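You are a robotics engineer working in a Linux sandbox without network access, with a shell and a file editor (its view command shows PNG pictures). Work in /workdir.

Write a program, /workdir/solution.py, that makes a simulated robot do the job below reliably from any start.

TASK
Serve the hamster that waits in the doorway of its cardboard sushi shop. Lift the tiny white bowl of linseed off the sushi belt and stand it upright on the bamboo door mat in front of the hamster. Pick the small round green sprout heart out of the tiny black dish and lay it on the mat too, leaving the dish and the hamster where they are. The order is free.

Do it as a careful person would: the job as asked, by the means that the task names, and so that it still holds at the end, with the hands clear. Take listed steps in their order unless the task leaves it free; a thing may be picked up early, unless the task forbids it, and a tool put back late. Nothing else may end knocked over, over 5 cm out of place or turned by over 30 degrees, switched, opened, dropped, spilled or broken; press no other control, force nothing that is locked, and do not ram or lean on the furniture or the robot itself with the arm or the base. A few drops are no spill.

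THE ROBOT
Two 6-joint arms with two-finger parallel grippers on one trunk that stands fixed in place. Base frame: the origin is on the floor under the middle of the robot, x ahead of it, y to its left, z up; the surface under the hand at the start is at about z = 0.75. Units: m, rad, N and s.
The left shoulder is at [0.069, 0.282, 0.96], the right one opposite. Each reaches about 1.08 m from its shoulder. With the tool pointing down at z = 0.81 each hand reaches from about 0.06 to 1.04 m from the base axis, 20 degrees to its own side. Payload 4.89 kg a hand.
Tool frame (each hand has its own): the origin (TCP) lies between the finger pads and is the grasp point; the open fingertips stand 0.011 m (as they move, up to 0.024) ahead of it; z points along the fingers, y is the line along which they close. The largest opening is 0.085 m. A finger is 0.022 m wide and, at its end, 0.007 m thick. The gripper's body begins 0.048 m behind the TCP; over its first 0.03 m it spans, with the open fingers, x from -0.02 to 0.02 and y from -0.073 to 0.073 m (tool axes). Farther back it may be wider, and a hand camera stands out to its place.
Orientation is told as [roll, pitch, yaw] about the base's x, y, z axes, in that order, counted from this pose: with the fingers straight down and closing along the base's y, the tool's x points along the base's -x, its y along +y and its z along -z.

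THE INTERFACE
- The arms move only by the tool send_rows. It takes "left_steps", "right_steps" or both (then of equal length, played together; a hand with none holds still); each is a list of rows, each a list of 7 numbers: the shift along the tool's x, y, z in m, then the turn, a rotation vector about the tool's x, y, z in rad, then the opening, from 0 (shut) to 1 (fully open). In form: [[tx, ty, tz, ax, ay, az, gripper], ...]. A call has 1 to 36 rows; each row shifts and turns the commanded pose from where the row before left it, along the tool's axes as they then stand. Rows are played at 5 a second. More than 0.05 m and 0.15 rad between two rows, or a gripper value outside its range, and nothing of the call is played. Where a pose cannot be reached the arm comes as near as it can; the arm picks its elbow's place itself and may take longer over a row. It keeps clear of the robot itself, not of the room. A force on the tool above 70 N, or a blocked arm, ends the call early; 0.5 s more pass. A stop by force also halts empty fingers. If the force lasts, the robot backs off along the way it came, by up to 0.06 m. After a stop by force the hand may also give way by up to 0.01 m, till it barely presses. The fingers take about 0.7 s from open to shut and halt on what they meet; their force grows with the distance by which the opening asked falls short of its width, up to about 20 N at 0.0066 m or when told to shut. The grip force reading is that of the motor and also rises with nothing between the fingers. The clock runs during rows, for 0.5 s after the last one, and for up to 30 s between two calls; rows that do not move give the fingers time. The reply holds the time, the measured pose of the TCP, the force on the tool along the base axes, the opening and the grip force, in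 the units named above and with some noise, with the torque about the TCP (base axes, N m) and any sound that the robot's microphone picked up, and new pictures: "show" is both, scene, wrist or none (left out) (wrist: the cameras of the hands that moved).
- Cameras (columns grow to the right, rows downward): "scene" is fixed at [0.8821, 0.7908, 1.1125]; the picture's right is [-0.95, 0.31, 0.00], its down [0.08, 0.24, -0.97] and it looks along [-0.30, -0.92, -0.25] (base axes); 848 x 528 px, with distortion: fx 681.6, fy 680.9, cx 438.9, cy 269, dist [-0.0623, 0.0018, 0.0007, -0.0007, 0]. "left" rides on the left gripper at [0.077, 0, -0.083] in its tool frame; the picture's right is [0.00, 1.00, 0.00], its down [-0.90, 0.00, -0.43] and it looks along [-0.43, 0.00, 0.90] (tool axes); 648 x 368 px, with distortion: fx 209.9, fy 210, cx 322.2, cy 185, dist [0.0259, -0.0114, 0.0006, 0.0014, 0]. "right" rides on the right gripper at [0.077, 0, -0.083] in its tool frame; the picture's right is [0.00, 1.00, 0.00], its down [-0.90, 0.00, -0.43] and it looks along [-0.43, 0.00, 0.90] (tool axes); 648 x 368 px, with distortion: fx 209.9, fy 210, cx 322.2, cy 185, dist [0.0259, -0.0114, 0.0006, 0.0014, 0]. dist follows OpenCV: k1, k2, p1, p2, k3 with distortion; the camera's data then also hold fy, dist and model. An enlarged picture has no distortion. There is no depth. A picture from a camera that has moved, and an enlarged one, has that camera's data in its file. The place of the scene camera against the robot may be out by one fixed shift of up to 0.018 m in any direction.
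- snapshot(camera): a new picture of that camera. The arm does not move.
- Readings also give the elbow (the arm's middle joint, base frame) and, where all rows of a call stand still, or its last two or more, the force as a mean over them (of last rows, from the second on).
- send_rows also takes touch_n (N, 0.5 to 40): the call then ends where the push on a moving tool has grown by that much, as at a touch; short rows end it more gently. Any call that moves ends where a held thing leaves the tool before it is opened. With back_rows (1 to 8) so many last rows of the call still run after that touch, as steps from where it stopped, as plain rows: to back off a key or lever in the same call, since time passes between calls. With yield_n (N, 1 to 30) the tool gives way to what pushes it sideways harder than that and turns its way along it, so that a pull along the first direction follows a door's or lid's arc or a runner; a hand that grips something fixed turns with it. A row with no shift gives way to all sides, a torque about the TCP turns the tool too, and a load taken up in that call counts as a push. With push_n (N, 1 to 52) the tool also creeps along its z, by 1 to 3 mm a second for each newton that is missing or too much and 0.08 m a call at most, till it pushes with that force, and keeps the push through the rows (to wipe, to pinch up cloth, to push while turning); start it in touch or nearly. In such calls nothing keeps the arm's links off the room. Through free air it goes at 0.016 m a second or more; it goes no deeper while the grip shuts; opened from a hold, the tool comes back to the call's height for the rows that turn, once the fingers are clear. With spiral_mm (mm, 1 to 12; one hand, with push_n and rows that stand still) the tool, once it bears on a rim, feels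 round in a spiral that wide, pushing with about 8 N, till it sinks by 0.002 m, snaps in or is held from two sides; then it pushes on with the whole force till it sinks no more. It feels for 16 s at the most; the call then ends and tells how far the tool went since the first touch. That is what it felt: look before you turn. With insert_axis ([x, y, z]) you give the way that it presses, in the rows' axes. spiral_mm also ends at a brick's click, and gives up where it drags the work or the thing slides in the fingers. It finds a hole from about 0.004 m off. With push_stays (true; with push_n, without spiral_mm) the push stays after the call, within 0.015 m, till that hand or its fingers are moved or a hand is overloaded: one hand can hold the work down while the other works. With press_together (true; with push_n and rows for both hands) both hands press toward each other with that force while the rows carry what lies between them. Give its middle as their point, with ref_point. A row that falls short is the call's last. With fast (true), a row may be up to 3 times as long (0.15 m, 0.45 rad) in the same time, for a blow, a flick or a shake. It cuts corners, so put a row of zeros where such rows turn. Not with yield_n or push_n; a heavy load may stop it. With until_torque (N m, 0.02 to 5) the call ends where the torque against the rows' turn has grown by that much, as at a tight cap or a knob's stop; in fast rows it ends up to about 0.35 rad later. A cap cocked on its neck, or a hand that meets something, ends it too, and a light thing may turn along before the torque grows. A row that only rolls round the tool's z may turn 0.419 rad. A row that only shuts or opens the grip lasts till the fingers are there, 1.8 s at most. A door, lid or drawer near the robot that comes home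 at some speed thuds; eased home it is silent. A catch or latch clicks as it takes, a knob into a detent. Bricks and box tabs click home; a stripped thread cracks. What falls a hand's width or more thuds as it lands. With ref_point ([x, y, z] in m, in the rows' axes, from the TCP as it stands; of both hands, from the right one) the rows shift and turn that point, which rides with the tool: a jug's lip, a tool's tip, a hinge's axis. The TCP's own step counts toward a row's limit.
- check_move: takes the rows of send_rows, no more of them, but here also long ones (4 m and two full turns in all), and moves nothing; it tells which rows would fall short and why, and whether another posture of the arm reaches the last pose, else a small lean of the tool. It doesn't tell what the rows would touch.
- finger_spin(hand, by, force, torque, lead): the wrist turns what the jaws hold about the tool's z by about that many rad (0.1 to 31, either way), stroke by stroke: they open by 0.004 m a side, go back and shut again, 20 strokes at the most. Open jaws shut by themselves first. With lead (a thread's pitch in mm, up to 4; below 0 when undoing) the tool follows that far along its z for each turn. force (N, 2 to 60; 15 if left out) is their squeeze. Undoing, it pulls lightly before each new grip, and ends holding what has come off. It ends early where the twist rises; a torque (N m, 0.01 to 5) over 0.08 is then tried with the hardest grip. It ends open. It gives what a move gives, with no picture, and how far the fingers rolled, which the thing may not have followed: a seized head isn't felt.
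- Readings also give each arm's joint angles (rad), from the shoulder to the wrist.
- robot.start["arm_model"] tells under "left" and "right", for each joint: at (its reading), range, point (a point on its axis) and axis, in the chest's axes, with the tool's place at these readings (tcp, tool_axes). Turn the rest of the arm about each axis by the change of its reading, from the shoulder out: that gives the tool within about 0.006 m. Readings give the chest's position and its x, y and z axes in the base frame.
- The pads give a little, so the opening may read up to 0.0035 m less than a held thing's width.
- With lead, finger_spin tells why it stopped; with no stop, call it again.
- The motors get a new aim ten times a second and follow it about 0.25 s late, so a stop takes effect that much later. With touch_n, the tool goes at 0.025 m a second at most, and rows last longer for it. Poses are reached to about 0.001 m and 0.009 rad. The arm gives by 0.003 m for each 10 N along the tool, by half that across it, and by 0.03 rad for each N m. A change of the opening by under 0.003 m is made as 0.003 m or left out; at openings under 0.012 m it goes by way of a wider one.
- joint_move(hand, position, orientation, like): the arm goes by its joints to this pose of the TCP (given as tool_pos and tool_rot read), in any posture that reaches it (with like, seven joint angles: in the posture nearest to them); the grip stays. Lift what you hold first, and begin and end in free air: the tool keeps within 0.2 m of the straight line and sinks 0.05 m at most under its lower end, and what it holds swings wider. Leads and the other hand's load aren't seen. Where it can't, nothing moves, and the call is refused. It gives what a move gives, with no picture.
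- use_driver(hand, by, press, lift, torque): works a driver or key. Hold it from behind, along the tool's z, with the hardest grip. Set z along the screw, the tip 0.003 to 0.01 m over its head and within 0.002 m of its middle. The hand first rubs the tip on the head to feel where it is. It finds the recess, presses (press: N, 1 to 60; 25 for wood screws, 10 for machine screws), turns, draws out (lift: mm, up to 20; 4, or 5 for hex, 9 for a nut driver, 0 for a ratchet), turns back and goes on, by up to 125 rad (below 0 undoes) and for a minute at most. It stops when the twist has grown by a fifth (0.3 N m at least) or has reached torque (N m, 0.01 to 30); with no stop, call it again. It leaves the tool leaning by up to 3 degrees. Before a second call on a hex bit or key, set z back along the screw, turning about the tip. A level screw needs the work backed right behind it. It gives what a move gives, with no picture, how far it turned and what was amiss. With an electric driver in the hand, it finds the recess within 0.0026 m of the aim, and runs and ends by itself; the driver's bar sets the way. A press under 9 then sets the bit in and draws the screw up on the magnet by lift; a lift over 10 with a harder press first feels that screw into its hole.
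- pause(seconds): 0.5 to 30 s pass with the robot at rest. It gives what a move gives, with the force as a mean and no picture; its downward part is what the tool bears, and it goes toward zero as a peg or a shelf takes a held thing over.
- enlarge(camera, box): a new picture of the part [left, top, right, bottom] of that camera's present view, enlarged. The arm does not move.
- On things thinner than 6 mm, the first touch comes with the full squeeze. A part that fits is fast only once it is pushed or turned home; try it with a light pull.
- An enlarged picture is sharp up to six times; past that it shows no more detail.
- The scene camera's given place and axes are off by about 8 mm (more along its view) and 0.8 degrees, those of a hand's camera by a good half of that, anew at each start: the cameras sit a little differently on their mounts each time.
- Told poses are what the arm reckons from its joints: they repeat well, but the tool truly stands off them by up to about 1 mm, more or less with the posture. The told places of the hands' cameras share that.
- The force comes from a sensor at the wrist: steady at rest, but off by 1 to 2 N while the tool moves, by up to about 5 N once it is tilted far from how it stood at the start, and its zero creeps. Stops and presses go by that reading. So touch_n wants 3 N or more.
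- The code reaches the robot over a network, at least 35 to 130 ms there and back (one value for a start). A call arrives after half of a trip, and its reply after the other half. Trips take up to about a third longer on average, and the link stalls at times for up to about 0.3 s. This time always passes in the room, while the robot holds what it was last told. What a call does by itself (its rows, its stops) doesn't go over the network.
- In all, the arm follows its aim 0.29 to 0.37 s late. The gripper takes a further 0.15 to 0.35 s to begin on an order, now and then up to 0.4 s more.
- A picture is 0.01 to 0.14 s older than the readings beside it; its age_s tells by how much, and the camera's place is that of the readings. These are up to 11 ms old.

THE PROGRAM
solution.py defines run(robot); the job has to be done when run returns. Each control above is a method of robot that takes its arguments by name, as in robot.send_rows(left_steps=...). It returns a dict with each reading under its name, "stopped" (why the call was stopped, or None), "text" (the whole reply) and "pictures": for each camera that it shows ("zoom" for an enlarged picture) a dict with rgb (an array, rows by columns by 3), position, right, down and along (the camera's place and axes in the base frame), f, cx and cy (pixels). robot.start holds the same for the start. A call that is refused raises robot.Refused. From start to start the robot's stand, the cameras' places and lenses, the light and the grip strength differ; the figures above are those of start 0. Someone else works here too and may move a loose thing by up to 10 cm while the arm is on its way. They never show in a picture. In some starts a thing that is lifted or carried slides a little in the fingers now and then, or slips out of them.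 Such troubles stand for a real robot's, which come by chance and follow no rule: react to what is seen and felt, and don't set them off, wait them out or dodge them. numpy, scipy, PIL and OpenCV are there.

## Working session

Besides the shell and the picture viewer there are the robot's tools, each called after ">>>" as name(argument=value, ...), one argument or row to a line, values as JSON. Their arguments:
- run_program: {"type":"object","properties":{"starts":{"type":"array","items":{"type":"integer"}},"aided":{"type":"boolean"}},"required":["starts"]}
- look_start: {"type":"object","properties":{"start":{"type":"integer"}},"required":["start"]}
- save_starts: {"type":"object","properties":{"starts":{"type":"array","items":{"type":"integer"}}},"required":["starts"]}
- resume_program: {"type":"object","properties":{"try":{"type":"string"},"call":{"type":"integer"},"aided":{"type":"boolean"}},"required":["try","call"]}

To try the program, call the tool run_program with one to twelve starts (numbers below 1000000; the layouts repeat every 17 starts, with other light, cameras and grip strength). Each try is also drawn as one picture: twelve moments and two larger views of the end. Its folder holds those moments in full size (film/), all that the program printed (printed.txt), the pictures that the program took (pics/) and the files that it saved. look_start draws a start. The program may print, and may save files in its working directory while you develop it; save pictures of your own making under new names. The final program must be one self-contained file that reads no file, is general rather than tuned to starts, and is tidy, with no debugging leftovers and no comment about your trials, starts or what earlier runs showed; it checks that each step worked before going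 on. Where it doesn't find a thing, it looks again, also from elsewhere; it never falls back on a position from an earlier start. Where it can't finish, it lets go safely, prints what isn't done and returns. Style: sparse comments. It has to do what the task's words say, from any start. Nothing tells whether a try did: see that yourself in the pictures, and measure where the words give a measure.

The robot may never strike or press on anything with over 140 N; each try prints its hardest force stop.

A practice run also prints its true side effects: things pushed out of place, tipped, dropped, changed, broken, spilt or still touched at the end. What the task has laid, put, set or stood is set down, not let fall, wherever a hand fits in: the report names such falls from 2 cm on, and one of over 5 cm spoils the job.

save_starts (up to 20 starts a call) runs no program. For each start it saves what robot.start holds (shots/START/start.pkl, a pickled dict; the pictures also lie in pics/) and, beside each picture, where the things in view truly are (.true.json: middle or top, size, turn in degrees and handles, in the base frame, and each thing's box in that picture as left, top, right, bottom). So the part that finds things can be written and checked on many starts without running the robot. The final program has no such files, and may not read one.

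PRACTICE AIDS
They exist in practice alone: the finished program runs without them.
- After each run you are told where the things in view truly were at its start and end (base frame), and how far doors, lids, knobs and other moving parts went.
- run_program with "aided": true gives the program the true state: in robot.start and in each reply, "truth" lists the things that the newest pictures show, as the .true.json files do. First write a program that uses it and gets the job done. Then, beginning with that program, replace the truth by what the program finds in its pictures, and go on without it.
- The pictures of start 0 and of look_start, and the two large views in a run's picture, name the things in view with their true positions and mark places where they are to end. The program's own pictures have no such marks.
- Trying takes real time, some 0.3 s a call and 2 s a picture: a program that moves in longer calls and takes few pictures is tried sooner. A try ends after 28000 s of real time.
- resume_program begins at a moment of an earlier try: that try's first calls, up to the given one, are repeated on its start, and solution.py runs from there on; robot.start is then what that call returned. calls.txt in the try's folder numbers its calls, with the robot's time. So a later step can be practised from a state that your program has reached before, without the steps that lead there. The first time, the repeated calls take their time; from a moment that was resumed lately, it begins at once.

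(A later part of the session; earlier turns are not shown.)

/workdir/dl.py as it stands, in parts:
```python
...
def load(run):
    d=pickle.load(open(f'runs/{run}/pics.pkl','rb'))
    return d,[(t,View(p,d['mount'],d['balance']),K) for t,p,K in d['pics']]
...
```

```bash
cd /workdir; for d in runs/035_start1*; do echo $d $(awk '{print $4}' $d/calls.txt | sort | uniq -c | tr '\n' ' ' | tr -s ' '); done; ls runs/035_start104/pics | tail -6; head -3 runs/035_start104/calls.txt; grep -il "left the tool\|thud" runs/035_start1*/calls.txt runs/035_start1*/printed.txt
python - <<'EOF'
import glob, cv2, numpy as np
tiles = []
for d in sorted(glob.glob('/workdir/runs/035_start1*')):
    f = sorted(glob.glob(d + '/pics/*.png'))[-1]
    im = cv2.imread(f); im = cv2.resize(im, (480, int(480 * im.shape[0] / im.shape[1])), interpolation=cv2.INTER_AREA)
    cv2.putText(im, d[-3:], (5, 22), 0, .7, (0, 255, 255), 2); tiles.append(im)
h = min(t.shape[0] for t in tiles)
cv2.imwrite('/workdir/final_ends.png', np.vstack([np.hstack([t[:h] for t in tiles[k:k + 3]]) for k in range(0, 12, 3)]))
EOF
```

```text
runs/035_start100 151 check_move 25 enlarge 35 pause 57 send_rows
runs/035_start101 98 check_move 25 enlarge 34 pause 56 send_rows
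runs/035_start102 71 check_move 25 enlarge 36 pause 58 send_rows
runs/035_start103 67 check_move 25 enlarge 35 pause 57 send_rows
runs/035_start104 98 check_move 25 enlarge 34 pause 56 send_rows
runs/035_start105 71 check_move 25 enlarge 34 pause 56 send_rows
runs/035_start106 67 check_move 25 enlarge 34 pause 56 send_rows
runs/035_start107 95 check_move 25 enlarge 34 pause 56 send_rows
runs/035_start108 71 check_move 25 enlarge 35 pause 57 send_rows
runs/035_start109 67 check_move 25 enlarge 35 pause 57 send_rows
runs/035_start110 146 check_move 25 enlarge 34 pause 56 send_rows
runs/035_start111 71 check_move 25 enlarge 34 pause 56 send_rows
189_zoom.json
189_zoom.png
233_zoom.json
233_zoom.png
238_zoom.json
238_zoom.png
1 1.9 s send_rows
2 3.8 s send_rows
3 4.9 s pause
```

View /workdir/final_ends.png

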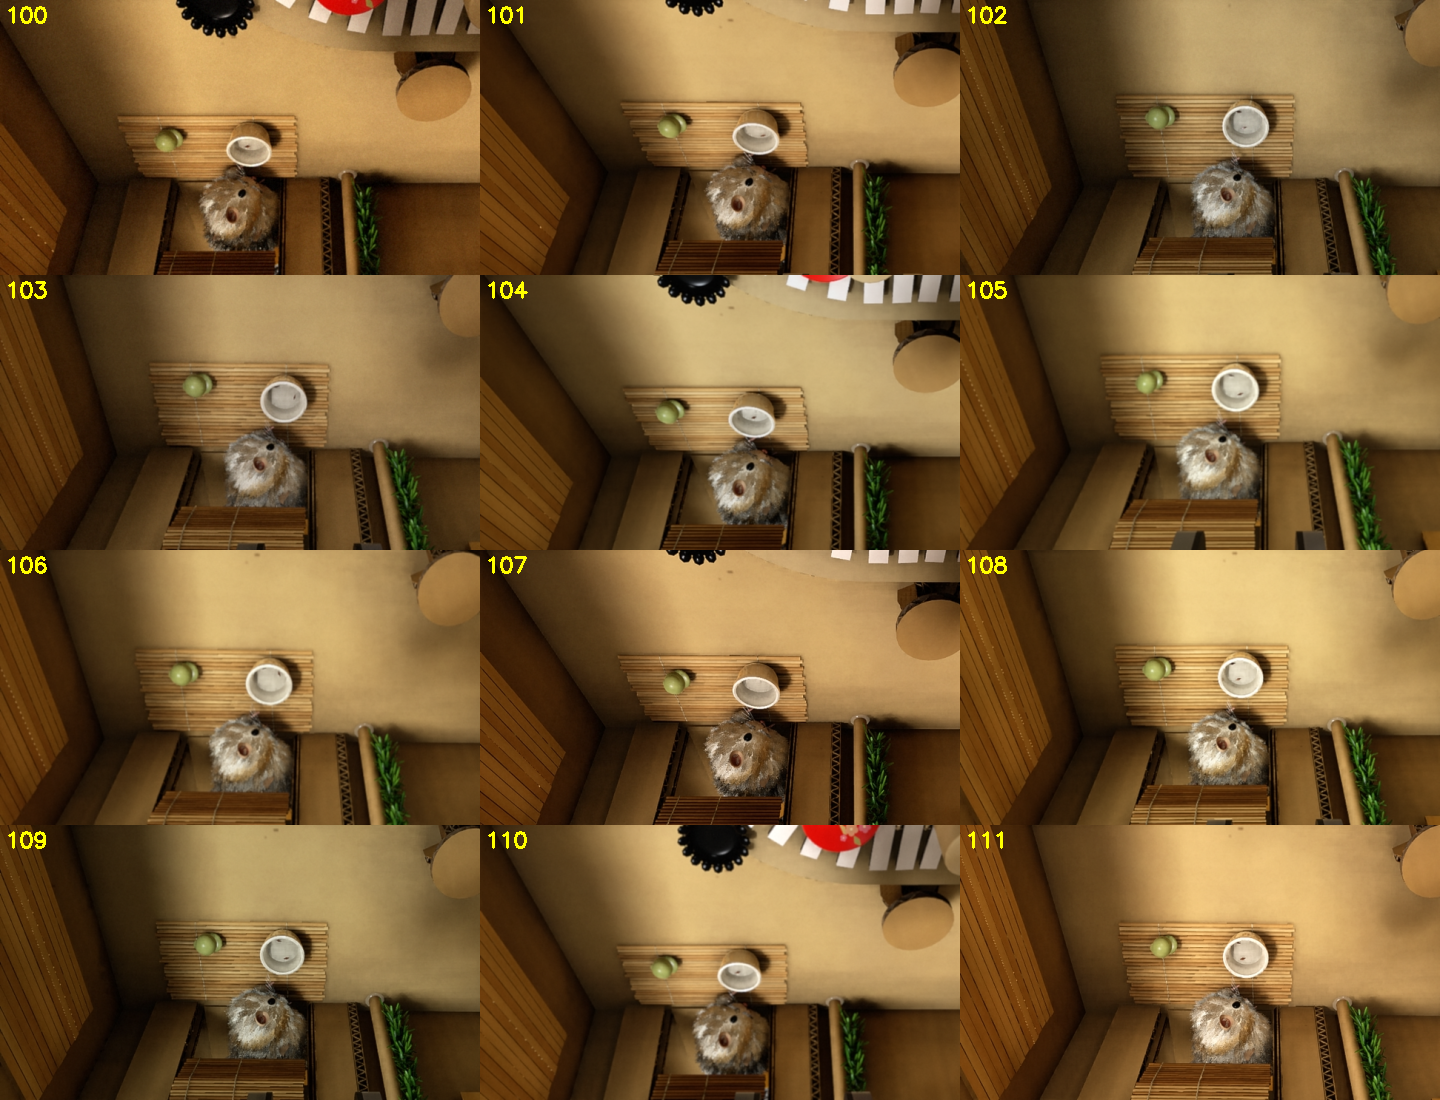

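```bash
cd /workdir && python - <<'EOF'
import glob, cv2, json, numpy as np
rows = []
for n, before, after in ((102, (.739, .288, .815), (.920, .007, .767)), (106, (.739, .338, .815), (.922, .060, .767))):
    fs = sorted(glob.glob(f'runs/035_start{n}/pics/*zoom.png'))
    tiles = []
    for f, p in ((fs[12], before), (fs[14], before), (fs[-1], after)):
        j = json.load(open(f[:-3] + 'json')); im = cv2.imread(f)
        c = (np.array(p) - j['position']) @ np.array([j['right'], j['down'], j['along']]).T
        f_ = j.get('f', j.get('fx')); u, v = j['cx'] + f_ * c[0] / c[2], j['cy'] + f_ * c[1] / c[2]; r = f_ * .025 / c[2]
        tiles.append(cv2.resize(cv2.getRectSubPix(im, (int(2 * r), int(2 * r)), (u, v)), (300, 300)))
    rows.append(np.hstack(tiles))
cv2.imwrite('seeds.png', np.vstack(rows))
EOF
cmp main.py solution.py && echo same
```

```text
same
```

View /workdir/seeds.png

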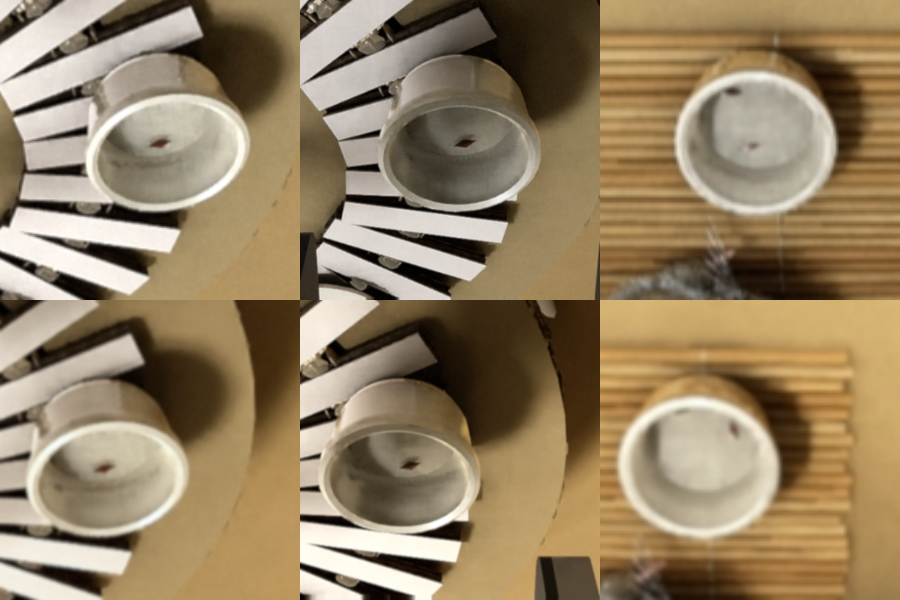

